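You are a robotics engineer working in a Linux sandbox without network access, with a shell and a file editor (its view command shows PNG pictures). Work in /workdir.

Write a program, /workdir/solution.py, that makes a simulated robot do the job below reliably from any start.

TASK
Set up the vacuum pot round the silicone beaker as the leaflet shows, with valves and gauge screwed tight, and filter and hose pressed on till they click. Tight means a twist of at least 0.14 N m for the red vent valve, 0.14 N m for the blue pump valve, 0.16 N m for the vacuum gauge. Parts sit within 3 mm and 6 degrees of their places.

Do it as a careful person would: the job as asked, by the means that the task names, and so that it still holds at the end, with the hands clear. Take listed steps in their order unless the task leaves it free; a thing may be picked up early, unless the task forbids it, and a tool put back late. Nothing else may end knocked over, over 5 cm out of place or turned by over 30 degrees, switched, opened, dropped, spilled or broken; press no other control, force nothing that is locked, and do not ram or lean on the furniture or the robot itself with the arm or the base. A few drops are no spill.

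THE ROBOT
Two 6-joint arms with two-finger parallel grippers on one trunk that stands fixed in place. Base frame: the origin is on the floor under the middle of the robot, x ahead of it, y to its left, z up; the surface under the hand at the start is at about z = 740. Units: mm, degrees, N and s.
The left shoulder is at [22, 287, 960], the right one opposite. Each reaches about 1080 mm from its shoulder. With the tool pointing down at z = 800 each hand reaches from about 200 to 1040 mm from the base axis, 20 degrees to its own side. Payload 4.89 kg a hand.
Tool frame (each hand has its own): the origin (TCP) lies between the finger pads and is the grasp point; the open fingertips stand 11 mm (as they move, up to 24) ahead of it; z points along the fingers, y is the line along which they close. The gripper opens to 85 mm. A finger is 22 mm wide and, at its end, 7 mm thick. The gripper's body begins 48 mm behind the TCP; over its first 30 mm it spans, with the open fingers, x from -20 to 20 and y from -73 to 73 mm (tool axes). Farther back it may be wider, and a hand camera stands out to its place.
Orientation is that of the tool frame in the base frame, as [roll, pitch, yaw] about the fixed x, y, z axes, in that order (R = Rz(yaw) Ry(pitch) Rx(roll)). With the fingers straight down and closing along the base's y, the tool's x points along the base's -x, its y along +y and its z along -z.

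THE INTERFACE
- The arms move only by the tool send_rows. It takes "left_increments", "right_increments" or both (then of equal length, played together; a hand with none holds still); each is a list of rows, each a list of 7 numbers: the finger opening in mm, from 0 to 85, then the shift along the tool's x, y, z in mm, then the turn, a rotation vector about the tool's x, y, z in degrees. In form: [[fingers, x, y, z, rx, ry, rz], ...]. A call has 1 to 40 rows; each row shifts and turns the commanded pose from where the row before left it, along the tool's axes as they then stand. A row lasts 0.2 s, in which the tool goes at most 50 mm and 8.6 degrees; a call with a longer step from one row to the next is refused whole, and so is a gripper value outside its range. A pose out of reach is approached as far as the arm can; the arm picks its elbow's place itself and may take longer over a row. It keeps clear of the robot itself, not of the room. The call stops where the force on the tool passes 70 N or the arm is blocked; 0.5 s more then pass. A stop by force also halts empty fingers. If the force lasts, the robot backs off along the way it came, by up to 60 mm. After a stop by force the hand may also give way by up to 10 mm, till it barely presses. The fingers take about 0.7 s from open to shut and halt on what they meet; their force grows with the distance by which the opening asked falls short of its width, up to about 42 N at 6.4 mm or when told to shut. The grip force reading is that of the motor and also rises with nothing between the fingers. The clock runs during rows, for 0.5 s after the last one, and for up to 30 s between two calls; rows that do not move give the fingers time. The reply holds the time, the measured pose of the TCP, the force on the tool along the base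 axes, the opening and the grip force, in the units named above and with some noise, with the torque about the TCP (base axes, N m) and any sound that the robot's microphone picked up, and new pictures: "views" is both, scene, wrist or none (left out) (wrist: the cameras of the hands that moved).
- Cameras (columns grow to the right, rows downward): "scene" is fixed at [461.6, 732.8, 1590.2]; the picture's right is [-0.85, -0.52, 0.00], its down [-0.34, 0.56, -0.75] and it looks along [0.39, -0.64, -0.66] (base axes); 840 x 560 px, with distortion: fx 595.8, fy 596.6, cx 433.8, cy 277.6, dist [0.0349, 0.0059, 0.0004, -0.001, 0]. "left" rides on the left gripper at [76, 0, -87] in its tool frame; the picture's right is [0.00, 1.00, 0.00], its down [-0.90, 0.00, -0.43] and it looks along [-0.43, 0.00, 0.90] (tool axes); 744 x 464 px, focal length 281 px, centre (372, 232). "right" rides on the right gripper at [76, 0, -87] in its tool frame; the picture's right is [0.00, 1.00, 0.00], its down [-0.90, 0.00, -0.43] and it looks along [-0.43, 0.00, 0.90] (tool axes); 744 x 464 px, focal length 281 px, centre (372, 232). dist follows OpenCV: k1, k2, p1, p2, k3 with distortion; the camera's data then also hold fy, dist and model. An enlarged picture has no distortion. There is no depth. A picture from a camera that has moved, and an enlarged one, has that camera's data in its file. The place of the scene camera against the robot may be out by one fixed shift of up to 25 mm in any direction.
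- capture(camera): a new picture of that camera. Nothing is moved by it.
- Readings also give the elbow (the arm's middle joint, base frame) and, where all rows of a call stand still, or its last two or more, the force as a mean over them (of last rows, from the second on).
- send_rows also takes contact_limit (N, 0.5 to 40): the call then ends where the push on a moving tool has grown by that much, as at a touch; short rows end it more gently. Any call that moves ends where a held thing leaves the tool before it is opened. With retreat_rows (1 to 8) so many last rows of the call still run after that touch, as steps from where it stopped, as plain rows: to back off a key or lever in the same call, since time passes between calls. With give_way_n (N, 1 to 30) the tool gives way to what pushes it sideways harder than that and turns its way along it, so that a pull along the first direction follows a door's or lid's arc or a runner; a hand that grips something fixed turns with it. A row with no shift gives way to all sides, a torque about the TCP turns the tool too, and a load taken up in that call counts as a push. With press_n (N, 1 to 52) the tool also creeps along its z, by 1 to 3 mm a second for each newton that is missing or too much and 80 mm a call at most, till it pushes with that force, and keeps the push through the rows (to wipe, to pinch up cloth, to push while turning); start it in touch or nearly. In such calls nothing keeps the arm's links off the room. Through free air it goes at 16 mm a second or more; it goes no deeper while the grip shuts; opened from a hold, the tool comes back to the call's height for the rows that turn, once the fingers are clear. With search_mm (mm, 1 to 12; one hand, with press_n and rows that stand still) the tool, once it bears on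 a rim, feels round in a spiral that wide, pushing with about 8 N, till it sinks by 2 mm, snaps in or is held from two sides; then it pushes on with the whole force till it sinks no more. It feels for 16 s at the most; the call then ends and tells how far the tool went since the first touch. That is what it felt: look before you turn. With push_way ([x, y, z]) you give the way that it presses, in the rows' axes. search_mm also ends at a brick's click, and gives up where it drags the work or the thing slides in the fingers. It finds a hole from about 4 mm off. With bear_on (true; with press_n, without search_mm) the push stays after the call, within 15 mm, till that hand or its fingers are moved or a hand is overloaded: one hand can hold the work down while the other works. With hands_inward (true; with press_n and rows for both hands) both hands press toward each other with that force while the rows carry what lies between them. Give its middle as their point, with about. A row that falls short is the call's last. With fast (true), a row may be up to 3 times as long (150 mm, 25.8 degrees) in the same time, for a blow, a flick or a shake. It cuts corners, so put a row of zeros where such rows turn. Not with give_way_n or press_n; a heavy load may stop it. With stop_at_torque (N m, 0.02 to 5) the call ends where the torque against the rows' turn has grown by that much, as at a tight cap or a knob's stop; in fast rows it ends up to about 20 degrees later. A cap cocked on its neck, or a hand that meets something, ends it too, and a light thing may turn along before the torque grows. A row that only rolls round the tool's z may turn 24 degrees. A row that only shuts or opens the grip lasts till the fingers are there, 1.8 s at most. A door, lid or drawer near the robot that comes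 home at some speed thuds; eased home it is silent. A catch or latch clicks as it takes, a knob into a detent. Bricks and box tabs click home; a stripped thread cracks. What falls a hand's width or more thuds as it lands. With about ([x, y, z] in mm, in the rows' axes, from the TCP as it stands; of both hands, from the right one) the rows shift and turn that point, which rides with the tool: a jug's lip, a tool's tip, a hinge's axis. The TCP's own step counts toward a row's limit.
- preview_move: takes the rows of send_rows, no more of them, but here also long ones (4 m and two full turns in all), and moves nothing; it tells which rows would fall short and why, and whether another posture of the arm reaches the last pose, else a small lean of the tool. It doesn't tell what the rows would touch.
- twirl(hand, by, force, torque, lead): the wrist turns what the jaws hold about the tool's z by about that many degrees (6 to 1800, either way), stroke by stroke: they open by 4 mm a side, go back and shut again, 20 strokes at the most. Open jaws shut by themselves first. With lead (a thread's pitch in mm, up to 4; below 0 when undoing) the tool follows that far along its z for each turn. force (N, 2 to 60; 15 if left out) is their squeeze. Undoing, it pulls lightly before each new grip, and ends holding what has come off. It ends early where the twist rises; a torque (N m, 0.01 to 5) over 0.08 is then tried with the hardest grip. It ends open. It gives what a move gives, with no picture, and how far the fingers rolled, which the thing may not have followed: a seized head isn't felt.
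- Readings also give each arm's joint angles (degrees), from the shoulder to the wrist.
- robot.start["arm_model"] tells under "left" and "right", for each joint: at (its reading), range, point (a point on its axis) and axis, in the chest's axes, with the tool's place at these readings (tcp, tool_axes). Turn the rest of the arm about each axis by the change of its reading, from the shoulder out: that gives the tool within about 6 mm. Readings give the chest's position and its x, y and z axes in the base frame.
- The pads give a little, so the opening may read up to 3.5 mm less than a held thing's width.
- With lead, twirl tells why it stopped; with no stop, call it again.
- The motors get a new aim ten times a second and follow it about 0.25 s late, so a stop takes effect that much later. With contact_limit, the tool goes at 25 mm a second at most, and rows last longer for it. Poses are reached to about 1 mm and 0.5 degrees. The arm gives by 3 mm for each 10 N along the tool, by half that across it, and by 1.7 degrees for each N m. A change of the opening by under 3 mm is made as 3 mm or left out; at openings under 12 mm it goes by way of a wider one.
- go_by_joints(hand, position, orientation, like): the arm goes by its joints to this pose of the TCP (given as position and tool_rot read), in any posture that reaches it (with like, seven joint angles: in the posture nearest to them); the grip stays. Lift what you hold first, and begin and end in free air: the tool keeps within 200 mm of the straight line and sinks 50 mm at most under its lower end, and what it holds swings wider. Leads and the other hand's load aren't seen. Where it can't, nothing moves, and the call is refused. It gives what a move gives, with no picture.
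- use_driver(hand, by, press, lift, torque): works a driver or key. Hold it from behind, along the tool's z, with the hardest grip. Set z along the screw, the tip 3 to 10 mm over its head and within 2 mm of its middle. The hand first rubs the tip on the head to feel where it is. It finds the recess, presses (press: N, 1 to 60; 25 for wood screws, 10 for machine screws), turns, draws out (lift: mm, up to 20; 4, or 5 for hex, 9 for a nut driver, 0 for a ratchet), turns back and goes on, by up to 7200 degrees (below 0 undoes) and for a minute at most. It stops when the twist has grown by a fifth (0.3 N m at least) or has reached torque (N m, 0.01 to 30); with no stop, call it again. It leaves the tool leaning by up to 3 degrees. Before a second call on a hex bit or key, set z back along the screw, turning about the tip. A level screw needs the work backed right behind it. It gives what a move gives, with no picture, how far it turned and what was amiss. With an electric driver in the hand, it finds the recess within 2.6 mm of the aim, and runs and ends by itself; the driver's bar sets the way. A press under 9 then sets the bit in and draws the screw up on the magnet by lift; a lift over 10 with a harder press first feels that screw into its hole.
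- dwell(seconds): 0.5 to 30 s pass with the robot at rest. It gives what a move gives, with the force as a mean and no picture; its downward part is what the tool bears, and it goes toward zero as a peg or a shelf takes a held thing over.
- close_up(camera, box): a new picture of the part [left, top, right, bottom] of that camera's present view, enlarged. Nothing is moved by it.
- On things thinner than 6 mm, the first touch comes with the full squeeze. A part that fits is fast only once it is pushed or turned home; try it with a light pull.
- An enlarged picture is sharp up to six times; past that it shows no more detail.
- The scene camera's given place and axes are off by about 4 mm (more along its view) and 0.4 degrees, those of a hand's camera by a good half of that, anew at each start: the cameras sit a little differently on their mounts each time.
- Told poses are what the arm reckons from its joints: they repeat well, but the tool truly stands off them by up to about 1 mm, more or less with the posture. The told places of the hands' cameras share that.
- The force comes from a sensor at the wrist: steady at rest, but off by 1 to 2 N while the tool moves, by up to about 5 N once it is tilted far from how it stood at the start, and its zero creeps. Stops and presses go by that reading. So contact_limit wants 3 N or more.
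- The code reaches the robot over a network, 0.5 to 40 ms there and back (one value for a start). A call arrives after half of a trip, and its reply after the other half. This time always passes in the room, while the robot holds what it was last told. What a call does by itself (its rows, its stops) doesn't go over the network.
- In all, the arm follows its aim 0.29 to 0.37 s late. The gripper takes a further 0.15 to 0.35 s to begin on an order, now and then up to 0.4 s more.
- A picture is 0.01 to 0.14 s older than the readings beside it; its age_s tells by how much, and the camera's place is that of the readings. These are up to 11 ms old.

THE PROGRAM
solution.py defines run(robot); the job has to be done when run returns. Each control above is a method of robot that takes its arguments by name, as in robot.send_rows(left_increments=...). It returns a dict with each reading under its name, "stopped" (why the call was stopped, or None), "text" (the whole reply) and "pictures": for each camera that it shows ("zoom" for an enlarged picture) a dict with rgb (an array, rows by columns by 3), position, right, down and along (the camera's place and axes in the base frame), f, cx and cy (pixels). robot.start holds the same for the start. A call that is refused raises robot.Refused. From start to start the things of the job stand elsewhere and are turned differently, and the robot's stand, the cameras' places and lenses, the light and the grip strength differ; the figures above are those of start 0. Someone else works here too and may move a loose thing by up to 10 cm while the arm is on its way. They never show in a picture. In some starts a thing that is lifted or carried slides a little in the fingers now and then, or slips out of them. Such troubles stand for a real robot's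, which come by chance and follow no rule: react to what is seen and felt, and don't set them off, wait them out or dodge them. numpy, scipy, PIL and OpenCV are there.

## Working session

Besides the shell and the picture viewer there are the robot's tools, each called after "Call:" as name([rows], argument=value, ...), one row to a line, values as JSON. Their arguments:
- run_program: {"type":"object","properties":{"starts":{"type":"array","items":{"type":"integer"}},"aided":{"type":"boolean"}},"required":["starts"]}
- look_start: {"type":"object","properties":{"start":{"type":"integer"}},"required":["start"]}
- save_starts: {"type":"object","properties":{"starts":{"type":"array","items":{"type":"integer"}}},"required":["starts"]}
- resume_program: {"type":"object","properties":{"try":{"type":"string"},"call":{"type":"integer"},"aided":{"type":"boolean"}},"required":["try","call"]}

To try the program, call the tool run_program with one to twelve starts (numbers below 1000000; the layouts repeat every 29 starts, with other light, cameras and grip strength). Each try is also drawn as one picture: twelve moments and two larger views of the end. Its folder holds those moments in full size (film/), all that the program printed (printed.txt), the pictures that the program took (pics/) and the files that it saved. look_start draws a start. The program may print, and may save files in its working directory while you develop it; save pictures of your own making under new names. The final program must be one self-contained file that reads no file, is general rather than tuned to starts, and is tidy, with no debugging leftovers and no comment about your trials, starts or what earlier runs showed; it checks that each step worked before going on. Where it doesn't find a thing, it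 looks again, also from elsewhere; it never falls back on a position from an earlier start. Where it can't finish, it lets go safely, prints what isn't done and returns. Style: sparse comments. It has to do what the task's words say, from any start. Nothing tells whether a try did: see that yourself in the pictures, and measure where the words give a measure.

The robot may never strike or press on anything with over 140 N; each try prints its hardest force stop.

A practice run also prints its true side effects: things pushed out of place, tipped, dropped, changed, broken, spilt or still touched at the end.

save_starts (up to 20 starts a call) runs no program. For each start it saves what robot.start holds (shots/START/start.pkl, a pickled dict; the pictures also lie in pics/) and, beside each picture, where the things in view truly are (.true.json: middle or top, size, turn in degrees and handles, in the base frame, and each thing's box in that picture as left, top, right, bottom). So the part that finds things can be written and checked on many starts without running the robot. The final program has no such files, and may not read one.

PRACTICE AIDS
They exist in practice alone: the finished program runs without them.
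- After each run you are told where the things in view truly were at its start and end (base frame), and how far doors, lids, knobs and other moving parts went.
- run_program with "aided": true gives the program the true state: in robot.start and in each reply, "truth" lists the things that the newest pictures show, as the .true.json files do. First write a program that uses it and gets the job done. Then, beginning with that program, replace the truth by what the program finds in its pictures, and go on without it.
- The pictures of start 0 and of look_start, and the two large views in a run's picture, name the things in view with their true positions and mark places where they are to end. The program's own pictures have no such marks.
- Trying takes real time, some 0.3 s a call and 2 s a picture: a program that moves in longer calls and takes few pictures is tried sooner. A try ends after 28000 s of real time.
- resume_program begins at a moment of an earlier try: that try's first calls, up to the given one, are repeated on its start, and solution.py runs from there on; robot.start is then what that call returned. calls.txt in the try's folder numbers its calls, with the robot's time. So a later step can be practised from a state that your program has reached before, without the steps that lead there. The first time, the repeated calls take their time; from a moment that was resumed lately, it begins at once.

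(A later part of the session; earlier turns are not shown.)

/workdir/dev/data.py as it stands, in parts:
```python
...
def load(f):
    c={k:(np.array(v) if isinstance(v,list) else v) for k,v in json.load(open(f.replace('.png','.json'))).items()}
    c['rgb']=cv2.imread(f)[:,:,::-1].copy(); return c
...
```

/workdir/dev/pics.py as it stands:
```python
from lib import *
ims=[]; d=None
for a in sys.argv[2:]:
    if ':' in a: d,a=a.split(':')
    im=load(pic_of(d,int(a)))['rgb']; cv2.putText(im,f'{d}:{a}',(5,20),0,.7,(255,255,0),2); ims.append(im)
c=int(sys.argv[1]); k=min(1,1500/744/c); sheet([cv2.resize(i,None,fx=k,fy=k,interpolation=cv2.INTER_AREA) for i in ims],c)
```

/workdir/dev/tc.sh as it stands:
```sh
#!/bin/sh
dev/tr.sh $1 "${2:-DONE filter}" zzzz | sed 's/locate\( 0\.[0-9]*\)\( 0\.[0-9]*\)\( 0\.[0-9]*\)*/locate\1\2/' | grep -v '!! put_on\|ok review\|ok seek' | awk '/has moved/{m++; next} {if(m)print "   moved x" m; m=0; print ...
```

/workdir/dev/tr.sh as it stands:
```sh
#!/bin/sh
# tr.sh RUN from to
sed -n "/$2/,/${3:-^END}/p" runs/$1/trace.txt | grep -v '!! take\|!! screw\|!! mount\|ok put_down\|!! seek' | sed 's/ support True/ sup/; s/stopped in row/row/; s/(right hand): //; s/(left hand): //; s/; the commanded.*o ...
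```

View /workdir/runs/056_start1012/film.png

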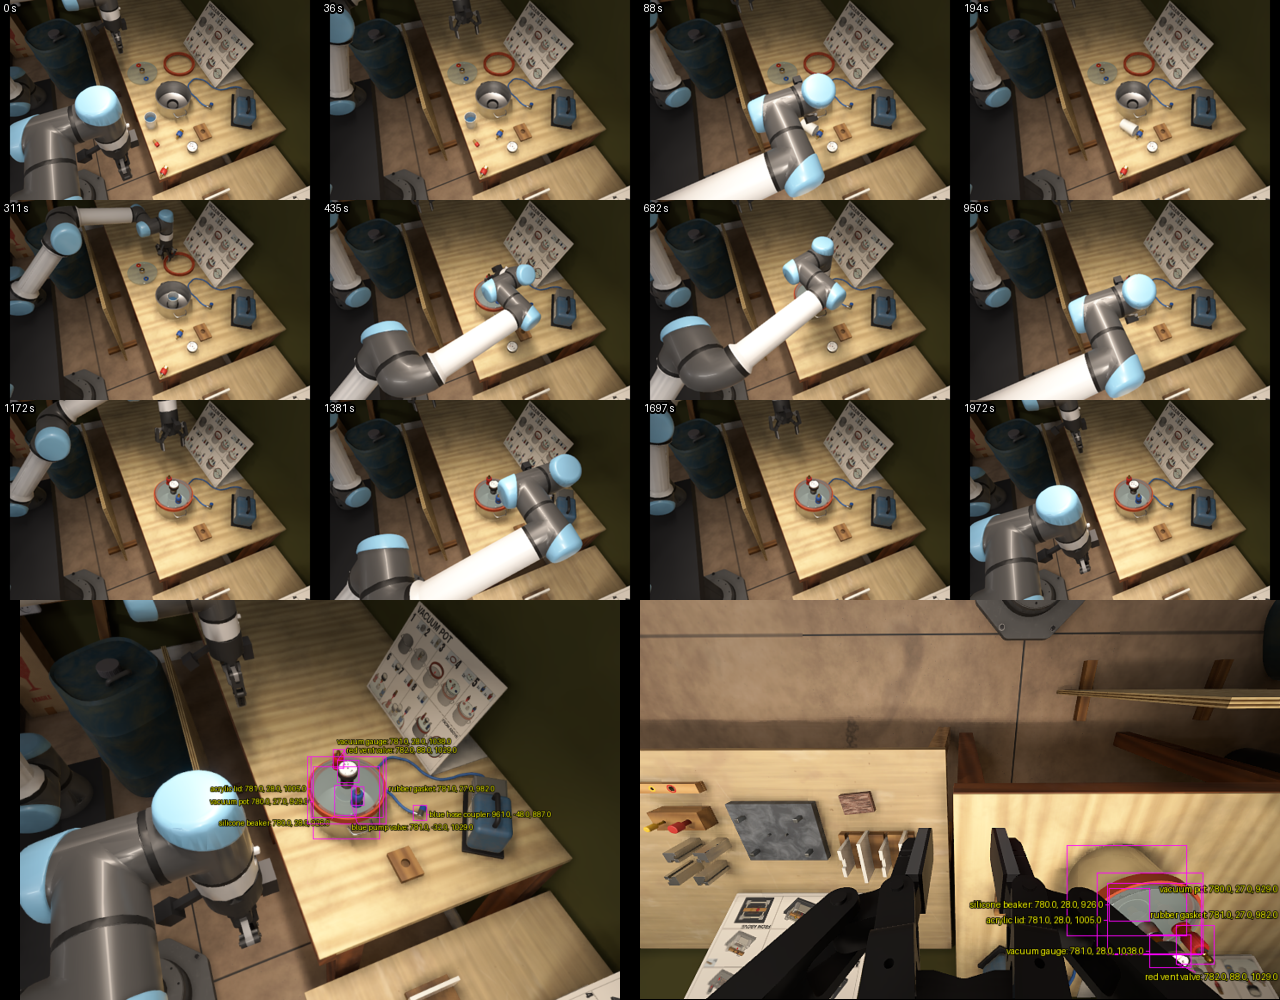

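```bash
cd /workdir; bash dev/tc.sh 056_start1008 | cut -c1-220 | head -70; echo; bash dev/tc.sh 056_start1020 | cut -c1-220 | head -50
```

```text
[569 1254] DONE filter cpu 323
[574 1267] locate 0.59 0.59 by [ 0.7 -1.6 0. ] coupler [ 604.8 -185.5 887.2] yaw -68 tilt 88.6
[576 1267] TANGLED
[576 1267] HANDOVER at [ 621.2 -141.7 1022.4] barb 39 taker lean 70 tw 120 lo 1.2 seat barb 60
[576 1267] PLAN coupler right 12.3 w 18.7 25.7 pick lean 31 tw 129 hi place lean 48 tw -36 hi yaw 39
[580 1282] locate 0.50 0.51
[584 1293] took 0.53 shown 0.53 [-0. 0. 0.] 0.0 w 17.9 coupler [ 603.5 -185.7 891.4] yaw -68 tilt 97.1 F [ 0.4 0.4 -0.9]
[587 1302] held 0.37 [0.6 0. 0.5] 0.0 coupler [ 609.9 -128.9 1022. ] yaw 132 tilt 72.3
[591 1316] > left ['row 37 touch'] F [-0.4 4.1 -0.9] w 33.8
[592 1318] !! reach something is in the fingers' way
[592 1318] !! close_second_hand something is in the fingers' way
[594 1319] held 0.37 [0.8 0.1 0.6] 0.0 coupler [ 611.4 -130.6 1022.3] yaw 132 tilt 72.7
[598 1330] > left ['row 32 touch'] F [-0.5 2.8 -0.1] w 33.8
[599 1333] !! reach something is in the fingers' way
[599 1333] !! close_second_hand something is in the fingers' way
[599 1333] !! hand_over something is in the fingers' way
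[605 1344] drift [ 5. -2.9 -0.5] [-0.3 -0.5 0.1]
[606 1344] !! see_held the coupler doesn't show as it should in the fingers
 [-112.5 -61.2 -149.1]
   moved x1
[648 1416] locate 0.51 0.51
[650 1416] TANGLED
[650 1416] HANDOVER at [ 696.4 -166.1 1092.4] barb 3 taker lean 59 tw 119 lo 2.2 seat barb 0
[650 1416] PLAN coupler right 6.8 w 18.7 32 pick lean 15 tw 6 hi place lean 51 tw -74 hi yaw 3
[658 1441] locate 0.48 0.48
[662 1466] took 0.39 shown 0.38 [-0.1 -0. -0. ] 0.0 w 18.6 coupler [ 582.9 -138.2 887.3] yaw -172 tilt 90.5 F [-0.5 -0.4 -0.2]
[663 1470] > right ['row 17 the held thing left the tool] F [-0.9 -0.2 0.5] w 0.0
[663 1470] !! hand_over the right arm stopped: row 17 the held thing left the tool; the commanded pose is now the measured one
[693 1502] locate 0.54 0.54
[695 1502] TANGLED
[695 1502] HANDOVER at [ 696.4 -166.1 1022.4] barb 32 taker lean 54 tw -72 lo 2.0 seat barb 0
[695 1502] PLAN coupler left 6.6 w 18.7 32 pick lean 15 tw 8 hi place lean 51 tw 108 hi yaw 32
[705 1531] locate 0.45 0.45
[709 1548] took 0.35 shown 0.30 [-0.4 -0.1 -0.2] 0.0 w 17.5 coupler [ 617.6 -176.4 893.2] yaw -174 tilt 99.6 F [-0.2 0.5 -0.3]
[711 1556] drift [ 5.1 4. 16.1] [ 2.4 -4.1 -2.8]
[712 1556] held 0.35 [ 0.8 -0. 0.4] 0.0 coupler [ 705.2 -175.4 1037.7] yaw -78 tilt 55.2
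[720 1578] drift [ -5.8 -2. -21. ] [-2.2 4.2 2.9]
[722 1579] held 0.44 [4.7 0.1 3.4] 0.2 SLID coupler [ 701.8 -174.1 1033.6] yaw -77 tilt 55.3
[722 1579] ok hand_over 
[726 1590] looks left ['lean 65 tw 90 hi', 'lean 65 tw 75 hi'] across 90
[732 1600] aside 0.54 call 729 by [ 4.4 -0.5 -4. ] sw 6.6 bare True coupler [ 714.4 -38.2 1114. ] yaw 4 tilt 6.5
[733 1600] TUG [-135.1 -3.1 40.5] F [-0.7 -0.9 -0.6]
[735 1613] > right ['row 8 touch'] F [ 6. 0.2 -3.9] w 18.2
[737 1618] looks left ['lean 65 tw 90 hi', 'lean 65 tw 75 hi'] across 90
[743 1626] aside 0.64 call 740 by [ 7.8 -0.4 -1.1] sw 16.2 bare False coupler [ 708.8 -39.2 1114.7] yaw 0 tilt 23.1
[744 1626] NEWSEAT right lean 23 tw 167 lo yaw 0
[746 1630] looks left ['lean 65 tw 75 hi', 'lean 65 tw 90 hi'] across 78
[752 1638] aside 0.74 call 749 by [-1.2 -0.3 -0.5] sw -1.9 bare False coupler [ 717.4 -37.9 1110. ] yaw 174 tilt 1.9
[753 1638] held 0.47 [-1.2 0.4 -1.2] 1.0 SLID coupler [ 717.5 -37.3 1110.6] yaw -168 tilt 1.1
[753 1638] sup 0.31 0.15 by [ 3.3 -2.8 -0.5] seat [ 720.2 -40.1 1039.2] blue valve [720.2 -40.1 999.5] yaw 1
[757 1645] held 0.66 [0.6 0.2 1.4] 0.1 coupler [ 719.8 -40. 1062.6] yaw 0 tilt 0.3
[757 1645] sup 0.48 0.13 by [7.6 0.3 2.6] seat [ 727.8 -39.8 1041.8] blue valve [ 727.8 -39.8 1002.1] yaw 1
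 [ 2.3 6.5 -5.7] [ 1. 0.2 -21.4]
[763 1660] push10 False [ 2.1 0.2 -22.4] F [-1.6 0.1 0.7]
[765 1662] pushed False [ 2.7 -0.4 -23.5] F [-1.4 0.1 0.2]
[767 1664] pushed False [ 3.4 -0.6 -24.5] F [-1.4 0.2 0. ]
[769 1666] pushed False [ 4.1 -1. -25.4] F [-1.8 -0.4 0.4]
[773 1670] STROKE coupler right 1 lean 0 tw -0 hi
[776 1674] sup 0.51 0.22 by [-0.5 0. 0.4] seat [ 727.2 -39.8 1042.2] blue valve [ 727.2 -39.8 1002.5] yaw 0
[779 1685] !! press the coupler has come off
[795 1707] locate 0.58 0.59 by [ 2.5 -0.5 0. ] coupler [ 708.7 -32. 1000. ] yaw 47
[797 1707] TANGLED
[797 1707] !! bring no way to take the coupler
[813 1728] locate 0.56 0.57 by [ 2.4 -0.4 0. ] coupler [ 708.6 -32.1 1000. ] yaw 47
[815 1728] TANGLED
[815 1728] !! bring no way to take the coupler
[831 1755] locate 0.57 0.57 by [-1.8 -0.6 0.1] coupler [ 704.9 -31.5 1000.4] yaw 1 tilt 7.0
[833 1755] TANGLED
[833 1755] !! bring no way to take the coupler
[840 1761] locate 0.44 0.43

[365 756] DONE filter cpu 64
[371 764] locate 0.71 0.71 by [0.9 0.7 0. ] coupler [832.1 46.7 886.1] yaw -82 tilt 90.0
[373 764] PLAN coupler right 5.7 w 18.7 25.7 pick lean 46 tw -92 hi place lean 45 tw -93 lo yaw -14
[379 778] locate 0.67 0.66 by [-0.2 0.8 0. ] coupler [832. 47.5 886.1] yaw -81 tilt 90.1
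[383 785] took 0.67 shown 0.67 [ 0. 0. -0.] 0.0 w 18.2 coupler [832.6 47.6 886.1] yaw -82 tilt 90.1 F [ 0. 0.6 -0.3]
[386 799] looks left ['lean 60 tw 180 lo', 'lean 40 tw 165 lo'] across -174
[392 809] aside 0.68 call 389 by [ 1.6 -0.9 -4.1] sw 17.6 bare False coupler [ 655. 92. 1111.7] yaw 96 tilt 17.3
[393 809] NEWSEAT right lean 63 tw 176 lo yaw -119
[395 816] looks left ['lean 40 tw 90 lo', 'lean 65 tw 90 hi'] across 87
[396 820] > left ['heard: thud', 'row 17 the held thing left the tool] F [ 0.9 -1.4 0.8] w 85.1
[399 826] drift [-1.8 1.2 3.7] [-0.5 -0.3 -0.2]
[410 840] locate 0.65 0.64 by [0.8 0.7 0.9] coupler [829.8 99.2 886. ] yaw -75 tilt 64.6
[412 840] PLAN coupler left 5.5 w 18.7 32 pick lean 15 tw -75 hi place lean 50 tw -111 lo yaw -29
[416 854] locate 0.61 0.61 by [0.3 2.4 0.9] coupler [830.2 101.1 886.9] yaw -75 tilt 68.5
[420 861] took 0.77 shown 0.77 [ 0. 0. -0.] 0.0 w 18.2 coupler [830.6 100.7 886.1] yaw -75 tilt 65.6 F [ 0.4 -0.5 -1. ]
[423 873] looks right ['lean 65 tw -60 hi', 'lean 65 tw -75 hi'] across 156
[429 882] aside 0.51 call 426 by [ 1.9 -0.2 -4.1] sw 30.0 bare False coupler [ 655.9 94. 1112.8] yaw 66 tilt 30.4
[431 888] > left ['row 15 the held thing left the tool] F [ 1.5 -2.3 1. ] w 0.0
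[431 888] !! hand_over the left arm stopped: row 15 the held thing left the tool; the commanded pose is now the measured one
[431 888] !! new_seat the left arm stopped: row 15 the held thing left the tool; the commanded pose is now the measured one
   moved x1
[467 916] locate 0.35 0.33
[469 916] TANGLED
[469 916] !! bring no way to take the coupler
   moved x1
[505 960] locate 0.56 0.55
[507 960] TANGLED
[507 960] !! bring no way to take the coupler
   moved x4
[587 1075] locate 0.38 0.39
[589 1075] !! bring no way to take the coupler
   moved x1
[623 1130] locate 0.38 0.40
[625 1130] HANDOVER at [ 712.7 211.9 1093.1] barb -18 taker lean 54 tw -106 hi 0.0 seat barb -14
[625 1130] PLAN coupler left 10.9 w 18.7 32 pick lean 30 tw 94 hi place lean 73 tw 74 hi yaw -18
[635 1155] !! locate the coupler is gone from its place
   moved x2
[686 1204] locate 0.17 0.17
[688 1204] TANGLED
[688 1204] !! bring no way to take the coupler
[707 1223] locate 0.54 0.52
[709 1223] TANGLED
[709 1223] !! bring no way to take the coupler
[715 1256] END cpu 390
```

```bash
cd /workdir; rm -f v/a.png; python - <<'EOF'
import pickle
print([m['call'] for m in pickle.load(open('/workdir/runs/056_start1020/views.pkl','rb')) if 365<m['call']<510])
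EOF
python dev/pics.py 3 056_start1020:372 056_start1020:382 056_start1020:389 056_start1020:390 056_start1020:411 056_start1020:419 056_start1020:426 056_start1020:427 056_start1020:468; sed -n '/^38[0-9] /,/^433 /p' runs/056_start1020/rows.txt | cut -c1-200
```

```text
[370, 371, 372, 373, 378, 379, 382, 389, 390, 393, 402, 403, 406, 409, 410, 411, 412, 415, 416, 419, 426, 427, 430, 434, 435, 438, 441, 442, 443, 444, 445, 446, 447, 448, 449, 450, 451, 452, 455, 456, 457, 458, 459, 460, 461, 462, 463, 464, 465, 466, 467, 468, 469, 472, 475, 476, 477, 478, 479, 480, 481, 482, 483, 484, 485, 486, 487, 488, 489, 492, 493, 494, 495, 496, 497, 498, 499, 500, 501, 502, 503, 504, 505, 506, 507]
380 r 17 g26 [-0.6  1.3 50.7  0.1 -0.1 -0.4] | [829.2  44.2 906.3] [165.7 -43.9 108.9] F [-0.4  0.2  0.8] T [-0.06, -0.08, -0.04] w 25.5 0.1
381 r 1 g0 [0. 0. 0. 0. 0. 0.] | [829.1  44.2 906.3] [165.8 -43.9 108.9] F [-0.4  0.3  0.5] T [-0.05, -0.07, -0.03] w 18.2 28.8
383 r 4 g0 [ 20.9   5.2 -20.9   0.    0.    0. ] | [829.3  44.1 936.5] [165.7 -43.9 108.9] F [ 0.   0.6 -0.3] T [-0.02, -0.07, -0.03] w 18.2 29.1
384 r 40 g0 [-128.8  -66.3 -212.7   11.3  -72.6 -160.7] | [ 817.6  -67.  1130.9] [-178.    45.2  -82.4] F [ 0.1 -0.3 -0.8] T [-0.09, -0.02, -0.14] w 17.9 29.1
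385 r 15 g0 [-111.2  146.1  106.7    0.     0.     0. ] | [ 656.7   70.3 1130.4] [-178.2   45.3  -82.6] F [ 0.9 -0.4 -1.4] T [-0.04, 0.03, -0.17] w 17.9 28.6
386 r 2 g0 [0. 0. 0. 0. 0. 0.] | [ 656.8   70.2 1130.4] [-178.2   45.3  -82.6] F [ 1.  -0.4 -1.3] T [-0.04, 0.04, -0.15] w 17.9 28.8
387 l 16 g85 [ 274.8 -233.4  -70.8   24.6  -85.1   78.1] | [ 561.1   90.1 1246.1] [ 179.5   60.1 -179.9] F [ 2.4 -2.6  2.4] T [0.17, 0.42, 0.28] w 85.1 0.0
388 l 2 g85 [0. 0. 0. 0. 0. 0.] | [ 561.1   90.6 1245.6] [ 179.6   60.1 -179.9] F [ 1.9 -3.   1.8] T [0.2, 0.32, 0.34] w 85.1 0.1
391 l 16 g85 [-249.8  262.2   83.7  -24.4   85.2  -77.8] | [ 601.7  519.8 1200.6] [-179.8  -24.8  -90.3] F [ 0.4 -1.6  1.1] T [0.27, 0.06, -0.01] w 85.1 0.1
392 l 2 g85 [0. 0. 0. 0. 0. 0.] | [ 601.8  519.7 1200.4] [-179.8  -24.7  -90.4] F [ 0.8 -1.5  1.2] T [0.27, 0.1, -0.04] w 85.1 0.0
394 r 21 g0 [  3.5  28.9   2.9  79.7 -15.2  58.2] | [ 631.8   91.9 1124.8] [-178.4   62.9  178.9] F [ 2.2 -0.2  0.1] T [0.03, 0.47, -0.09] w 18.2 28.8
395 r 2 g0 [0. 0. 0. 0. 0. 0.] | [ 631.6   91.8 1124.6] [-178.4   62.9  178.9] F [2.4 0.1 0.2] T [0.01, 0.47, -0.13] w 18.2 29.0
396 l 24 g85 [ -11.3 -215.1   69.4   22.5  -64.3  168.8] | [ 636.7  296.3 1207.1] [-179.7   18.7  149.9] F [ 0.9 -1.4  0.8] T [0.21, 0.17, 0.04] w 85.1 0.1
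397 r 2 g0 [0. 0. 0. 0. 0. 0.] | [ 631.4   92.5 1124.4] [-177.5   63.   179.5] F [0.1 2.  1.2] T [-0.11, 0.26, -0.25] w 0.0 23.6
398 r 16 g0 [-358.1 -422.9  -13.6   24.9   88.5   75. ] | [ 598.  -518.8 1203.8] [179.6 -24.6  89.9] F [-0.1  0.1  0.3] T [-0.02, -0.02, -0.03] w 0.0 23.5
399 r 2 g0 [0. 0. 0. 0. 0. 0.] | [ 598.2 -518.8 1203.7] [179.7 -24.5  89.9] F [-0.1 -0.3  0.3] T [0.02, -0.04, -0.02] w 0.0 23.3
400 l 16 g85 [  44.1 -119.2   46.1    6.2   43.3 -117.2] | [ 650.3  141.8 1179. ] [179.7 -25.1 -89.9] F [ 0.9 -0.7  1.3] T [0.16, 0.14, -0.06] w 85.1 0.2
401 l 2 g85 [0. 0. 0. 0. 0. 0.] | [ 650.3  141.9 1179.1] [179.9 -25.1 -90. ] F [ 1.  -0.8  1. ] T [0.17, 0.15, -0.06] w 85.1 0.1
404 l 1 g85 [-0.2  0.3  0.   0.1 -0.1  0. ] | [ 649.4  142.5 1179.2] [179.9 -25.1 -90.1] F [ 0.8 -1.1  0.8] T [0.2, 0.12, -0.05] w 85.1 0.1
405 l 2 g85 [0. 0. 0. 0. 0. 0.] | [ 649.3  142.5 1179.3] [179.9 -25.1 -90.1] F [ 1.2 -1.   1.3] T [0.21, 0.17, -0.08] w 85.1 0.0
407 l 6 g85 [ -39.3 -179.9  111.3    0.1   -0.1   -0.1] | [ 829.8  131.8 1062. ] [-179.8  -24.7  -89.8] F [ 0.8 -1.1  0.9] T [0.17, 0.12, -0.05] w 85.1 0.0
408 l 2 g85 [0. 0. 0. 0. 0. 0.] | [ 829.8  131.5 1062.2] [-179.7  -24.7  -89.8] F [ 1.  -1.2  1.3] T [0.21, 0.13, -0.04] w 85.1 0.0
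413 l 32 g32 [-423.2  122.2    4.5  -22.4   -9.7  163.5] | [832.5  89.1 955.7] [180.  -15.  104.6] F [-0.1 -0.9  0.2] T [0.12, 0.0, 0.01] w 31.9 0.0
414 l 2 g32 [0. 0. 0. 0. 0. 0.] | [832.5  89.2 954.9] [180.  -15.  104.5] F [-0.1 -0.8 -0.5] T [0.14, -0.01, 0.01] w 31.9 0.0
417 l 17 g32 [ 2.7  0.8 49.   0.   0.  -0.1] | [829.1 103.7 908.8] [180.  -15.  104.5] F [ 0.2 -1.  -0.4] T [0.16, 0.04, 0.01] w 31.9 0.1
418 l 1 g0 [0. 0. 0. 0. 0. 0.] | [829.1 103.7 908.7] [180.  -15.  104.5] F [ 0.  -0.8 -0.1] T [0.14, 0.0, 0.0] w 18.2 28.1
420 l 4 g0 [  7.8   0.  -29.    0.    0.    0. ] | [829.  103.7 938.1] [180.  -15.  104.6] F [ 0.4 -0.5 -1. ] T [0.1, 0.07, 0.04] w 18.2 28.5
421 l 40 g0 [  84.7   48.1 -250.9  -25.9  -54.5 -112. ] | [ 714.4  101.5 1131.8] [ 178.9   40.1 -136.5] F [ 1.1 -1.9 -0.4] T [0.11, 0.23, 0.09] w 18.2 28.7
422 l 5 g0 [ 42.8  37.4 -41.  -15.8 -10.  -15.5] | [ 648.4   75.7 1132.4] [ 178.6   50.4 -114.7] F [ 2.3 -1.4 -2.3] T [0.16, 0.19, 0.09] w 18.2 28.4
423 l 2 g0 [0. 0. 0. 0. 0. 0.] | [ 648.6   75.7 1132.6] [ 178.6   50.3 -114.7] F [ 2.3 -1.2 -2.3] T [0.13, 0.19, 0.09] w 18.2 28.8
424 r 12 g85 [248.8 240.1 334.4  21.   40.6 -20.8] | [ 734.   -49.8 1121.3] [-179.9  -65.1  119.9] F [-0.2  0.   0.6] T [-0.01, -0.16, -0.06] w 85.1 0.2
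425 r 2 g85 [0. 0. 0. 0. 0. 0.] | [ 734.   -50.1 1121.4] [-179.9  -65.1  119.9] F [-0.2  0.   0.6] T [-0.01, -0.16, -0.06] w 85.1 0.0
428 r 11 g85 [-223.2 -258.  -339.5  -20.8  -40.1   20.7] | [ 600.8 -519.7 1199.6] [179.9 -25.1  89.9] F [-0.2 -0.1 -0.1] T [0.04, -0.03, -0.06] w 85.1 0.0
429 r 2 g85 [0. 0. 0. 0. 0. 0.] | [ 600.8 -519.6 1199.6] [180.  -25.1  89.9] F [0.3 0.  0.1] T [0.02, 0.03, -0.01] w 85.1 0.0
431 l 15 g0 [167.4 106.4 -45.6  44.3   4.7  40.6] | [ 458.6   69.7 1041.3] [ 178.6   44.8 -174.5] F [ 1.5 -2.3  1. ] T [0.2, 0.23, 0.25] w 0.0 22.0
432 l 15 g85 [-195.1  -75.8  -75.9  -12.4   70.6  -77.4] | [ 650.   142.6 1179.4] [179.9 -24.9 -90. ] F [ 0.6 -1.2  0.9] T [0.21, 0.1, -0.03] w 84.7 0.1
433 l 2 g85 [0. 0. 0. 0. 0. 0.] | [ 650.   142.3 1178.9] [-180.   -24.9  -90.1] F [ 1.1 -1.5  0.8] T [0.23, 0.16, -0.05] w 84.7 0.1
```

View /workdir/v/a.png

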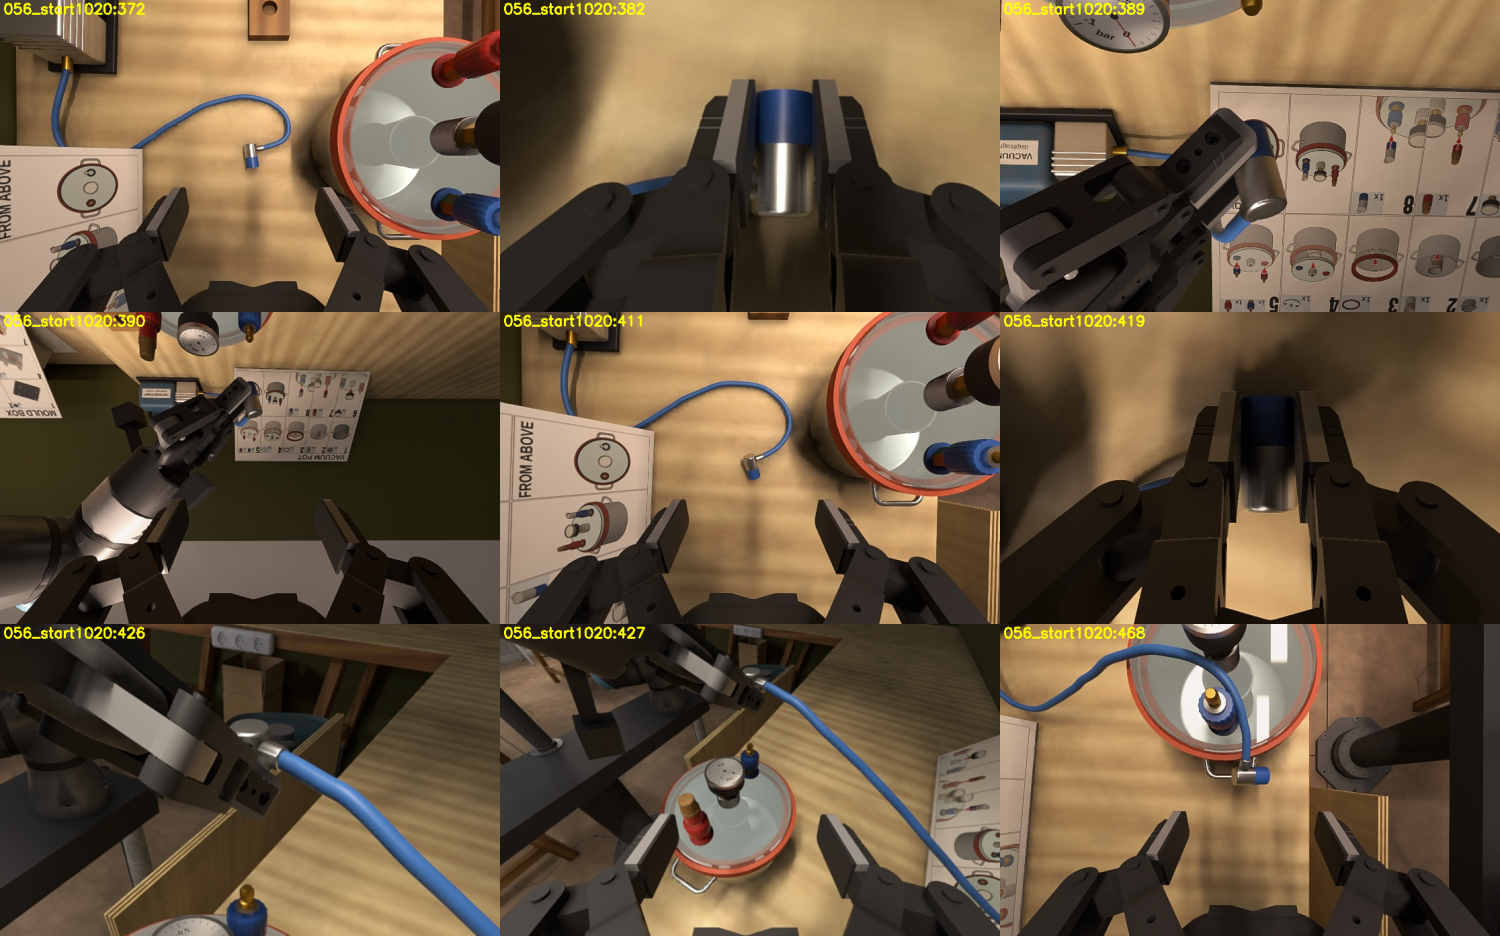

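```bash
cd /workdir; for d in runs/055_* runs/056_*; do s=${d##*start}; echo "== ${d##*/} L$((s%29)) grip $(grep ' g0 ' $d/rows.txt | awk '{if($(NF-1)>17 && $(NF-1)<19) print $NF}' | tail -1)"; sed -n '/DONE filter/,$p' $d/trace.txt | grep -E "PLAN|aside|NEWSEAT|left the tool;|HANDOVER" | head -6 | sed -E 's/^\[[0-9 ]+\] +//; s/call [0-9]+ //; s/coupler +//; s/bare.*//; s/stopped in row//' | cut -c1-110; done
```

```text
== 055_start1000 L14 grip 41.0
HANDOVER at [ 705.5 -107.8 1094.3] barb 15 taker lean 75 tw 122 lo 1.8 seat barb -0
PLAN right 6.2 w 18.7 32 pick lean 30 tw -130 hi place lean 48 tw -70 hi yaw 15
aside 0.78 by [0.7 0.1 0.9] sw 0.2 
== 055_start1001 L15 grip 30.4
PLAN right 4.9 w 18.7 25.7 pick lean 31 tw -114 lo place lean 60 tw -88 hi yaw 12
aside 0.62 by [-1.9  0.8 -5.6] sw -24.9 
NEWSEAT left lean 12 tw 177 lo yaw -3
aside 0.78 by [ 0.8  0.1 -0.9] sw 3.2 
NEWSEAT left lean 12 tw 157 lo yaw -24
aside 0.84 by [ 0.8  0.2 -1. ] sw 3.5 
== 055_start1002 L16 grip 36.9
PLAN right 1.6 w 18.7 32 pick lean 30 tw -168 lo place lean 60 tw -92 hi yaw -2
aside 0.70 by [ 1.  -0.2 -2.1] sw -2.5 
== 055_start1003 L17 grip 37.6
HANDOVER at [ 640.7  -96.9 1025. ] barb 22 taker lean 72 tw 119 lo 0.0 seat barb -5
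PLAN right 8.9 w 18.7 25.7 pick lean 10 tw -171 hi place lean 20 tw -30 hi yaw 22
aside 0.80 by [-0.8 -0.  -1.2] sw -2.4 
== 055_start1004 L18 grip 32.6
HANDOVER at [ 798.  -157.9 1026.2] barb -46 taker lean 45 tw 85 lo 1.5 seat barb -6
PLAN right 13.2 w 18.7 25.7 pick lean 18 tw 103 lo place lean 69 tw -120 lo yaw -46
aside 0.56 by [ 16.1   0.2 -12.4] sw 53.2 
PLAN right 1.3 w 18.7 34 pick lean 0 tw 104 hi place lean 0 tw -6 hi yaw -6
PLAN right 1.3 w 18.7 34 pick lean 0 tw 103 hi place lean 0 tw -6 hi yaw -6
PLAN right 1.3 w 18.7 34 pick lean 0 tw 101 hi place lean 0 tw -6 hi yaw -6
== 055_start1005 L19 grip 40.2
HANDOVER at [ 684.6 -105.7 1023.9] barb 18 taker lean 54 tw 109 lo 0.0 seat barb -3
PLAN right 7.4 w 18.7 25.7 pick lean 30 tw -151 hi place lean 66 tw -71 hi yaw 18
HANDOVER at [ 878.     6.  1023.9] barb 7 taker lean 49 tw 114 hi 1.5 seat barb -3
PLAN right 7.2 w 18.7 32 pick lean 15 tw -136 hi place lean 50 tw -96 hi yaw 7
HANDOVER at [ 684.6 -105.7 1023.9] barb 25 taker lean 66 tw 134 hi 1.5 seat barb -3
PLAN right 6.5 w 18.7 32 pick lean 30 tw -131 hi place lean 48 tw -71 hi yaw 25
== 055_start1006 L20 grip 27.5
HANDOVER at [ 688.8 -131.8 1025. ] barb 14 taker lean 74 tw 130 lo 1.5 seat barb 4
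PLAN right 5.9 w 18.7 32 pick lean 30 tw -136 hi place lean 48 tw -76 hi yaw 14
aside 0.72 by [ 4.9 -0.  -5. ] sw 17.9 
NEWSEAT left lean 42 tw -175 lo yaw 4
aside 0.75 by [-0.7  0.   0.4] sw -0.1 
== 055_start1007 L21 grip 39.9
HANDOVER at [ 756.8 -159.1 1022.2] barb 40 taker lean 42 tw 166 lo 1.5 seat barb -1
PLAN right 9.7 w 18.7 25.7 pick lean 18 tw -159 hi place lean 39 tw -67 lo yaw 40
aside 0.67 by [ 7.7  0.  -3. ] sw 19.5 
NEWSEAT left lean 31 tw 172 lo yaw -1
aside 0.74 by [1.2 0.3 1.5] sw 1.0 
== 055_start1008 L22 grip 31.2
HANDOVER at [ 620.4 -142.7 1024.9] barb 41 taker lean 77 tw 158 lo 1.5 seat barb 0
PLAN right 12.0 w 18.7 25.7 pick lean 32 tw 131 hi place lean 46 tw -34 hi yaw 41
> right [' 33 (right hand): the held thing left the tool; the commanded pose is now the measured one'] F [-1.1
!! hand_over the right arm stopped:  33 (right hand): the held thing left the tool; the commanded pose is now 
!! put_on the right arm stopped:  33 (right hand): the held thing left the tool; the commanded pose is now the
PLAN right 2.5 w 18.7 34 pick lean 0 tw 7 hi place lean 0 tw 135 hi yaw -45
== 055_start1009 L23 grip 28.4
PLAN right 1.3 w 18.7 32 pick lean 45 tw -18 hi place lean 44 tw -93 lo yaw -2
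PLAN right 3.4 w 18.7 32 pick lean 45 tw -17 lo place lean 43 tw 176 hi yaw -92
aside 0.75 by [ 4.5  0.1 -6.5] sw 0.4 
PLAN left 2.9 w 18.7 34 pick lean 15 tw 81 hi place lean 15 tw 133 hi yaw -47
PLAN right 3.2 w 18.7 34 pick lean 15 tw -109 hi place lean 15 tw -77 hi yaw -77
PLAN right 6.2 w 18.7 34 pick lean 15 tw -111 hi place lean 15 tw -77 hi yaw -77
== 055_start1010 L24 grip 35.6
PLAN right 2.2 w 18.7 32 pick lean 45 tw 86 lo place lean 45 tw -91 hi yaw -1
aside 0.64 by [ 0.5 -0.2 -4.4] sw 1.1 
== 055_start1011 L25 grip 43.8
PLAN right 2.0 w 18.7 32 pick lean 45 tw 75 lo place lean 45 tw -84 hi yaw -11
aside 0.59 by [-0.7 -0.3 -3.4] sw -5.7 
== 056_start1004 L18 grip 33.0
HANDOVER at [ 799.3 -157.8 1026.5] barb -45 taker lean 45 tw 85 lo 1.5 seat barb -6
PLAN right 13.2 w 18.7 25.7 pick lean 18 tw 103 lo place lean 69 tw -119 lo yaw -45
aside 0.73 by [-0.8  0.1  3.4] sw -3.2 
== 056_start1008 L22 grip 31.3
HANDOVER at [ 621.2 -141.7 1022.4] barb 39 taker lean 70 tw 120 lo 1.2 seat barb 60
PLAN right 12.3 w 18.7 25.7 pick lean 31 tw 129 hi place lean 48 tw -36 hi yaw 39
HANDOVER at [ 696.4 -166.1 1092.4] barb 3 taker lean 59 tw 119 lo 2.2 seat barb 0
PLAN right 6.8 w 18.7 32 pick lean 15 tw 6 hi place lean 51 tw -74 hi yaw 3
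> right [' 17 (right hand): the held thing left the tool; the commanded pose is now the measured one'] F [-0.9
!! hand_over the right arm stopped:  17 (right hand): the held thing left the tool; the commanded pose is now 
== 056_start1009 L23 grip 28.7
PLAN right 1.3 w 18.7 32 pick lean 45 tw -20 hi place lean 45 tw -85 lo yaw -0
aside 0.68 by [-2.2 -0.1 -2.6] sw -3.3 
== 056_start1012 L26 grip 
== 056_start1013 L27 grip 41.7
HANDOVER at [ 633.1  -35.9 1024.1] barb 29 taker lean 54 tw 119 lo 0.5 seat barb -2
PLAN right 6.4 w 18.7 32 pick lean 30 tw 159 lo place lean 65 tw -61 lo yaw 29
aside 0.83 by [-0.1  0.3  1.6] sw -0.7 
== 056_start1014 L28 grip 43.6
PLAN right 1.7 w 18.7 32 pick lean 30 tw 106 lo place lean 60 tw -92 hi yaw -1
aside 0.70 by [ 2.4  0.5 -2.1] sw -0.9 
== 056_start1015 L0 grip 34.5
PLAN right 2.1 w 18.7 32 pick lean 45 tw -104 lo place lean 45 tw -76 hi yaw 9
aside 0.77 by [ 0.  -0.4 -2.6] sw -1.3 
== 056_start1016 L1 grip 32.9
PLAN right 3.2 w 18.7 34 pick lean 15 tw -105 hi place lean 15 tw -138 hi yaw 42
aside 0.77 by [ 1.9 -0.1 -0.6] sw -0.2 
== 056_start1017 L2 grip 30.1
PLAN right 1.7 w 18.7 32 pick lean 30 tw 118 lo place lean 60 tw -93 hi yaw -1
aside 0.71 by [ 2.7 -0.2 -0.6] sw -1.0 
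== 056_start1018 L3 grip 27.3
HANDOVER at [ 793.3 -173.3 1022.4] barb 5 taker lean 52 tw 89 lo 1.2 seat barb 103
PLAN right 7.5 w 18.7 32 pick lean 15 tw -156 hi place lean 51 tw -76 hi yaw 5
aside 0.80 by [12.8 -0.3 -0.1] sw 30.5 
NEWSEAT left lean 18 tw -167 lo yaw -2
aside 0.71 by [ 2.4  0.  -0.8] sw 5.1 
== 056_start1019 L4 grip 36.0
PLAN right 2.1 w 18.7 32 pick lean 45 tw -104 lo place lean 45 tw -78 hi yaw 9
aside 0.57 by [ 0.   0.1 -7.9] sw -23.1 
NEWSEAT right lean 69 tw -125 hi yaw -6
aside 0.64 by [1.1 0.  2.9] sw 5.5 
== 056_start1020 L5 grip 28.8
PLAN right 5.7 w 18.7 25.7 pick lean 46 tw -92 hi place lean 45 tw -93 lo yaw -14
aside 0.68 by [ 1.6 -0.9 -4.1] sw 17.6 
NEWSEAT right lean 63 tw 176 lo yaw -119
> left ['heard: thud', ' 17 (right hand): the held thing left the tool; the commanded pose is now the measured
!! put_on the left arm stopped:  17 (right hand): the held thing left the tool; the commanded pose is now the 
PLAN left 5.5 w 18.7 32 pick lean 15 tw -75 hi place lean 50 tw -111 lo yaw -29
```

```bash
cd /workdir; grep -n -B4 -A3 "no clear way" runs/056_start1004/trace.txt | cut -c1-190 | head -40; echo; grep -E "support|find_stack|gone|no clear|left the tool;|PLAN" runs/056_start1008/trace.txt | cut -c1-170 | sed -n '5,60p'
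```

```text
95-[309 581] DONE blue valve cpu 72
96-[309 581] PLAN gauge  right 1.0 w 46.6 62 pick lean 0 tw 60 hi place lean 0 tw 60 hi yaw 0
97-[312 587]   locate 0.72 0.73 by [1.4 0.6 1.1] gauge [ 711.1 -165.2  879.4] yaw 0 tilt 0.0
98-[316 595]   took 0.76 shown 0.76 [-0.  -0.  -0.2] 0.6 w 46.0 gauge [ 711.6 -166.   879.5] yaw 0 tilt 0.0 F [ 0.2 -0.3 -1.3]
99:[316 595]   !! put_on no clear way for the right arm
100-[321 600]   held 0.76 [-0.5  0.3 -0.2] 0.2  gauge [ 711.6 -165.9  909.2] yaw 0 tilt 0.0
101-[323 605]   lower [ -26.3 -187.9 -140.5] F [0.1 0.1 1.2]
102-[328 612]   ok put_down None
103-[328 612] PLAN gauge  right 1.0 w 46.6 62 pick lean 0 tw 90 hi place lean 0 tw 90 hi yaw 0
104-[331 615]   locate 0.71 0.71 by [ 0.4 -0.8  1.7] gauge [ 712.1 -166.7  881.1] yaw 0 tilt 0.0
105-[335 623]   took 0.76 shown 0.76 [-0.7  0.2  0.9] 0.2 w 46.7 gauge [ 712.8 -167.   881. ] yaw 0 tilt 0.0 F [ 0.   0.2 -1.3]
106:[335 623]   !! put_on no clear way for the right arm
107-[340 628]   held 0.76 [-0.4  0.   0.6] 0.7  gauge [ 713.3 -166.8  911.1] yaw 0 tilt 0.0
108-[342 632]   lower [ -26.1 -189.4 -139. ] F [0.2 0.5 1.3]
109-[347 639]   ok put_down None

[69 113] PLAN gasket  left 0.7 w 18 36 pick lean 0 tw 30 hi place lean 0 tw 30 hi yaw 0
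[78 134]     > left ['stopped in row 4 (left hand): the held thing left the tool; the commanded pose is now the measured one'] F [-0.1  0.5  0.6] w 0.0
[102 197] PLAN gasket  left 0.7 w 18 36 pick lean 0 tw 105 lo place lean 0 tw 105 hi yaw 0
[112 218]   support True 0.69 by [-0.3  1.3  0.8] seat [714.4  25.  972.8] pot [714.4  25.  877.8] yaw 91 tilt 0.0
[116 224]   support True 0.68 by [-0.2 -0.2  0.3] seat [714.2  24.8 973. ] pot [714.2  24.8 878. ] yaw 91 tilt 0.0
[125 236] PLAN lid  left 0.9 w 31.4 50 pick lean 0 tw -9 hi place lean 0 tw -89 hi yaw -89
[133 257]     > left ['heard: thud', 'stopped in row 29 (left hand): the held thing left the tool; the commanded pose is now the measured one'] F [-0.4  0.   0.1] w 0.0
[133 257]   !! put_on the left arm stopped: stopped in row 29 (left hand): the held thing left the tool; the commanded pose is now the measured one
[157 332] PLAN lid  left 0.6 w 31.4 50 pick lean 0 tw -89 hi place lean 0 tw -89 hi yaw -89
[167 354]   support True 0.34 by [-0.7 -0.7  0.1] seat [713.5  24.1 983.5] gasket [713.5  24.1 972.5] yaw -0 tilt 0.0
[171 359]   support True 0.50 by [-0.2 -0.3  0.2] seat [713.3  23.8 983.7] gasket [713.3  23.8 972.7] yaw -0 tilt 0.0
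[180 371]   support True 0.54 by [ 0.1  0.1 -0.4] seat [713.4  23.9 983.3] gasket [713.4  23.9 972.3] yaw -0 tilt 0.0
[180 371] PLAN red valve  left 5.0 w 26.8 33.8 pick lean 10 tw -92 hi place lean 90 tw 70 hi yaw -120
[191 402]   support False 0.28 by [0. 0. 0.] seat [ 713.3   83.8 1001.3] lid [713.6  23.8 983.7] yaw -90 tilt 0.0
[191 402]   ok find_stack False
[191 402]   !! put_on the pot is gone from its place
[210 450]   ok find_stack True
[210 450] PLAN red valve SHUNT [599.9 -61.1 891.3] left 7.1 w 54.0 70.0 pick lean 45 tw -94 hi place lean 45 tw 176 hi yaw -96
[219 479]   !! put_down no clear way for the left arm
[219 479]   !! put_on no clear way for the left arm
[231 499] PLAN red valve SHUNT [598.7 -61.  891.3] right 7.2 w 54.0 70.0 pick lean 45 tw -92 lo place lean 45 tw 178 lo yaw -93
[250 547] PLAN red valve  right 1.1 w 26.8 42 pick lean 45 tw -92 hi place lean 45 tw -180 lo yaw 0
[261 575]   support True 0.78 0.96 by [ 0.9 -0.1  0.1] seat [ 715.3   83.  1001.4] lid [715.7  23.  983.8] yaw -90 tilt 0.0
[265 580]   support True 0.78 0.99 by [ 0.1  0.2 -0.3] seat [ 715.4   83.1 1001.1] lid [716.   23.2 983.5] yaw -89 tilt 0.0
[288 627]   support True 0.72 0.80 by [-0.4 -0.4 -0.1] seat [ 715.    82.8 1001. ] lid [714.6  22.8 983.4] yaw -90 tilt 0.0
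[334 740] PLAN blue valve  right 7.3 w 26.8 33.8 pick lean 18 tw 22 lo place lean 75 tw -125 hi yaw 45
[344 769]   support True 0.80 0.84 by [ 1.3  1.1 -0.4] seat [ 715.4  -36.1 1000.6] lid [715.   23.9 983. ] yaw -90 tilt 0.0
[348 775]   support True 0.69 1.01 by [0.2 0.2 0.7] seat [ 715.6  -35.9 1001.2] lid [715.2  24.1 983.6] yaw -90 tilt 0.0
[375 822]   support True 0.74 1.00 by [-1.1 -1.3  0.4] seat [ 714.5  -37.1 1001.6] lid [713.8  22.9 984. ] yaw -89 tilt 0.0
[417 932] PLAN gauge  right 0.8 w 46.6 62 pick lean 0 tw 30 hi place lean 0 tw 45 hi yaw 15
[427 952]   support True 0.72 0.76 by [ 0.1 -1.  -0.9] seat [ 713.8   21.8 1018.1] lid [713.8  21.8 983.1] yaw -91 tilt 0.0
[431 957]   support True 0.58 0.72 by [ 0.7  0.7 -0.3] seat [ 714.6   22.5 1017.8] lid [714.6  22.5 982.8] yaw -90 tilt 0.0
[444 981]   support True 0.71 0.57 by [ 0.4 -0.6  0.5] seat [ 715.    21.9 1018.3] lid [715.   21.9 983.3] yaw -89 tilt 0.0
[509 1133]   support True 0.63 by [-0.8  0.8  1. ] seat [714.8  24.8 887. ] pot [714.8  24.8 879. ] yaw 90 tilt 0.0
[509 1133]   support True 0.66 0.62 by [ 0.3 -0.6 -0.2] seat [ 713.9   82.1 1041.4] red valve [ 713.9   82.1 1001.7] yaw 1 tilt 0.0
[514 1142]   support True 0.49 by [ 0.1 -1.6  0.2] seat [714.9  23.2 887.2] pot [714.9  23.2 879.2] yaw 91 tilt 0.0
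[514 1142]   support True 0.70 0.00 by [ 1.1  1.2 -0.9] seat [ 714.8   81.7 1040.6] red valve [ 714.8   81.7 1000.9] yaw 0 tilt 0.0
[519 1155]   support True 0.78 0.73 by [-2.7  1.   0.7] seat [ 712.1   82.7 1041.3] red valve [ 712.1   82.7 1001.6] yaw 1 tilt 0.0
[528 1172]   support True 0.60 by [-0.1  1.7  1. ] seat [714.7  24.9 888.2] pot [714.7  24.9 880.2] yaw 90 tilt 0.0
[528 1172]   support True 0.63 0.56 by [ 0.3 -2.9 -0.2] seat [ 712.6   83.3 1042.1] red valve [ 712.6   83.3 1002.4] yaw 1 tilt 0.0
[533 1182]   support True 0.52 by [ 0.3 -0.3  0.3] seat [715.   24.6 888.5] pot [715.   24.6 880.5] yaw 90 tilt 0.0
[533 1182]   support True 0.70 0.00 by [ 0.6 -1.  -1.1] seat [ 713.8   81.9 1041.3] red valve [ 713.8   81.9 1001.6] yaw 0 tilt 0.0
[536 1187]   support True 0.71 0.72 by [-1.4  0.6 -0.8] seat [ 712.4   82.5 1040.5] red valve [ 712.4   82.5 1000.8] yaw 1 tilt 0.0
[542 1200] PLAN filter  right 6.4 w 18.7 25.7 pick lean 18 tw -71 lo place lean 75 tw 175 hi yaw -15
[552 1225]   support True 0.68 0.71 by [ 2.  -0.9 -1.3] seat [ 715.6   83.2 1039.3] red valve [715.6  83.2 999.6] yaw 1 tilt 0.0
[556 1230]   support True 0.54 0.58 by [ 0.9 -0.3 -0.1] seat [ 716.5   83.  1039.2] red valve [716.5  83.  999.5] yaw 1 tilt 0.0
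[576 1267] PLAN coupler  right 12.3 w 18.7 25.7 pick lean 31 tw 129 hi place lean 48 tw -36 hi yaw 39
[650 1416] PLAN coupler  right 6.8 w 18.7 32 pick lean 15 tw 6 hi place lean 51 tw -74 hi yaw 3
[663 1470]     > right ['stopped in row 17 (right hand): the held thing left the tool; the commanded pose is now the measured one'] F [-0.9 -0.2  0.5] w 0.0
[663 1470]   !! hand_over the right arm stopped: stopped in row 17 (right hand): the held thing left the tool; the commanded pose is now the measured one
[663 1470]   !! put_on the right arm stopped: stopped in row 17 (right hand): the held thing left the tool; the commanded pose is now the measured one
[695 1502] PLAN coupler  left 6.6 w 18.7 32 pick lean 15 tw 8 hi place lean 51 tw 108 hi yaw 32
[753 1638]   support True 0.31 0.15 by [ 3.3 -2.8 -0.5] seat [ 720.2  -40.1 1039.2] blue valve [720.2 -40.1 999.5] yaw 1 tilt 0.0
[757 1645]   support True 0.48 0.13 by [7.6 0.3 2.6] seat [ 727.8  -39.8 1041.8] blue valve [ 727.8  -39.8 1002.1] yaw 1 tilt 0.0
[776 1674]   support True 0.51 0.22 by [-0.5  0.   0.4] seat [ 727.2  -39.8 1042.2] blue valve [ 727.2  -39.8 1002.5] yaw 0 tilt 0.0
```

```bash
cd /workdir; for d in runs/055_* runs/056_*; do echo -n "${d##*/} F: "; sed -n '/PLAN filter/,/DONE filter/p' $d/trace.txt | grep " support" | head -4 | sed -E 's/.*support (True|False) ([0-9. ]+) by.*/\2/' | tr '\n' '|'; echo -n "  C: "; sed -n '/DONE filter/,$p' $d/trace.txt | grep " support" | head -4| sed -E 's/.*support (True|False) ([0-9. ]+) by.*/\2/' | tr '\n' '|'; echo -n "  probe: "; sed -n '/PLAN filter/,$p' $d/trace.txt | grep " lower" | sed -E 's/.*lower \[ *[-0-9.]+ +[-0-9.]+ +([-0-9.]+) *\].*/\1/' | head -9 | tr '\n' ' '; echo; done; rm -f v/a.png; python dev/pics.py 2 056_start1008:750 056_start1008:753 056_start1008:757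 056_start1008:776
```

```text
055_start1000 F: 0.73 0.72|0.67 0.71|  C: 0.75 0.63|0.67 0.49|  probe: 14.2 0.7 14.2 11.8 14.3 1.1 
055_start1001 F: 0.78 0.77|0.72 0.74|0.71 0.45|  C: 0.19|0.73 0.64|0.65 0.54|0.74 0.47|  probe: 13.6 9.1 13.6 0.2 
055_start1002 F: 0.76 0.70|0.55 0.45|0.78 0.55|  C: 0.75 0.73|0.58 0.49|0.77 0.51|  probe: 12.8 -0.4 14.8 1.5 
055_start1003 F: 0.79 0.74|0.72 0.73|  C: 0.77 0.68|0.69 0.53|  probe: 12.8 9.1 12.8 8.6 
055_start1004 F: 0.77 0.74|0.72 0.72|  C:   probe: 14.2 11.5 -153.6 
055_start1005 F: 0.78 0.76|0.72 0.74|  C: 0.79 0.80|0.70 0.65|0.76 0.49|  probe: 13.7 0.7 14.2 3.8 
055_start1006 F: 0.78 0.78|0.72 0.75|  C: 0.70 0.55|0.66 0.58|0.66 0.26|  probe: -154. 13.7 0.3 13.8 4.9 
055_start1007 F: 0.71 0.75|0.60 0.61|  C: 0.75 0.70|0.67 0.60|0.70 0.37|  probe: 15.6 9.7 14.3 3.3 
055_start1008 F: 0.66 0.66|0.61 0.55|  C:   probe: 15.3 11.3 
055_start1009 F: 0.74 0.75|0.70 0.73|0.77 0.54|  C: 0.71 0.32|0.62 0.60|0.66 0.48|0.72 0.75|  probe: 13.9 6.1 15.2 8.3 12.2 12.1 12.4 10.2 12.5 
055_start1010 F: 0.74 0.67|0.67 0.70|  C: 0.68 0.57|0.58 0.53|0.70 0.47|  probe: 13.9 10.4 9.3 5.5 
055_start1011 F: 0.79 0.75|0.61 0.55|  C: 0.63 0.35|0.54 0.36|0.64 0.30|  probe: 13.4 0.5 11.1 8.3 
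056_start1004 F: 0.77 0.75|0.72 0.74|  C: 0.79 0.78|0.68 0.51|0.74 0.56|  probe: 14.1 10.9 23.7 23.6 20.5 
056_start1008 F: 0.68 0.71|0.54 0.58|  C: 0.31 0.15|0.48 0.13|0.51 0.22|  probe: 19.1 17.6 5.7 -149.1 -5.7 -21.4 
056_start1009 F: 0.73 0.73|0.68 0.72|  C: 0.75 0.61|0.62 0.60|0.65 0.40|  probe: 14.5 10.2 15.1 1.9 
056_start1012 F:   C:   probe: 
056_start1013 F: 0.77 0.67|0.65 0.57|  C: 0.81 0.71|0.72 0.55|  probe: 17.4 8.5 15. 12.4 
056_start1014 F: 0.62 0.68|0.53 0.54|  C: 0.69 0.59|0.54 0.42|0.70 0.39|  probe: 13.4 0.4 14.2 1. 
056_start1015 F: 0.74 0.71|0.67 0.68|  C: 0.67 0.41|0.59 0.47|0.65 0.28|  probe: 13.3 11.6 13.1 0. 10.6 6.7 
056_start1016 F: 0.78 0.75|0.71 0.72|  C: 0.66 0.34|0.57 0.38|  probe: 13.8 3.3 11.9 -1.2 
056_start1017 F: 0.76 0.75|0.71 0.75|  C: 0.73 0.64|0.58 0.55|0.63 0.33|  probe: 13.6 9.1 10.8 -2.6 
056_start1018 F: 0.67 0.56|0.55 0.48|  C: 0.73 0.74|0.64 0.59|  probe: 13.6 0.4 13.7 0.4 
056_start1019 F: 0.71 0.69|0.65 0.70|  C: 0.71 0.63|0.57 0.49|0.71 0.43|  probe: 13.8 10.3 23. 16.4 13.3 
056_start1020 F: 0.74 0.73|0.59 0.67|  C:   probe: 15.6 2.5 
```

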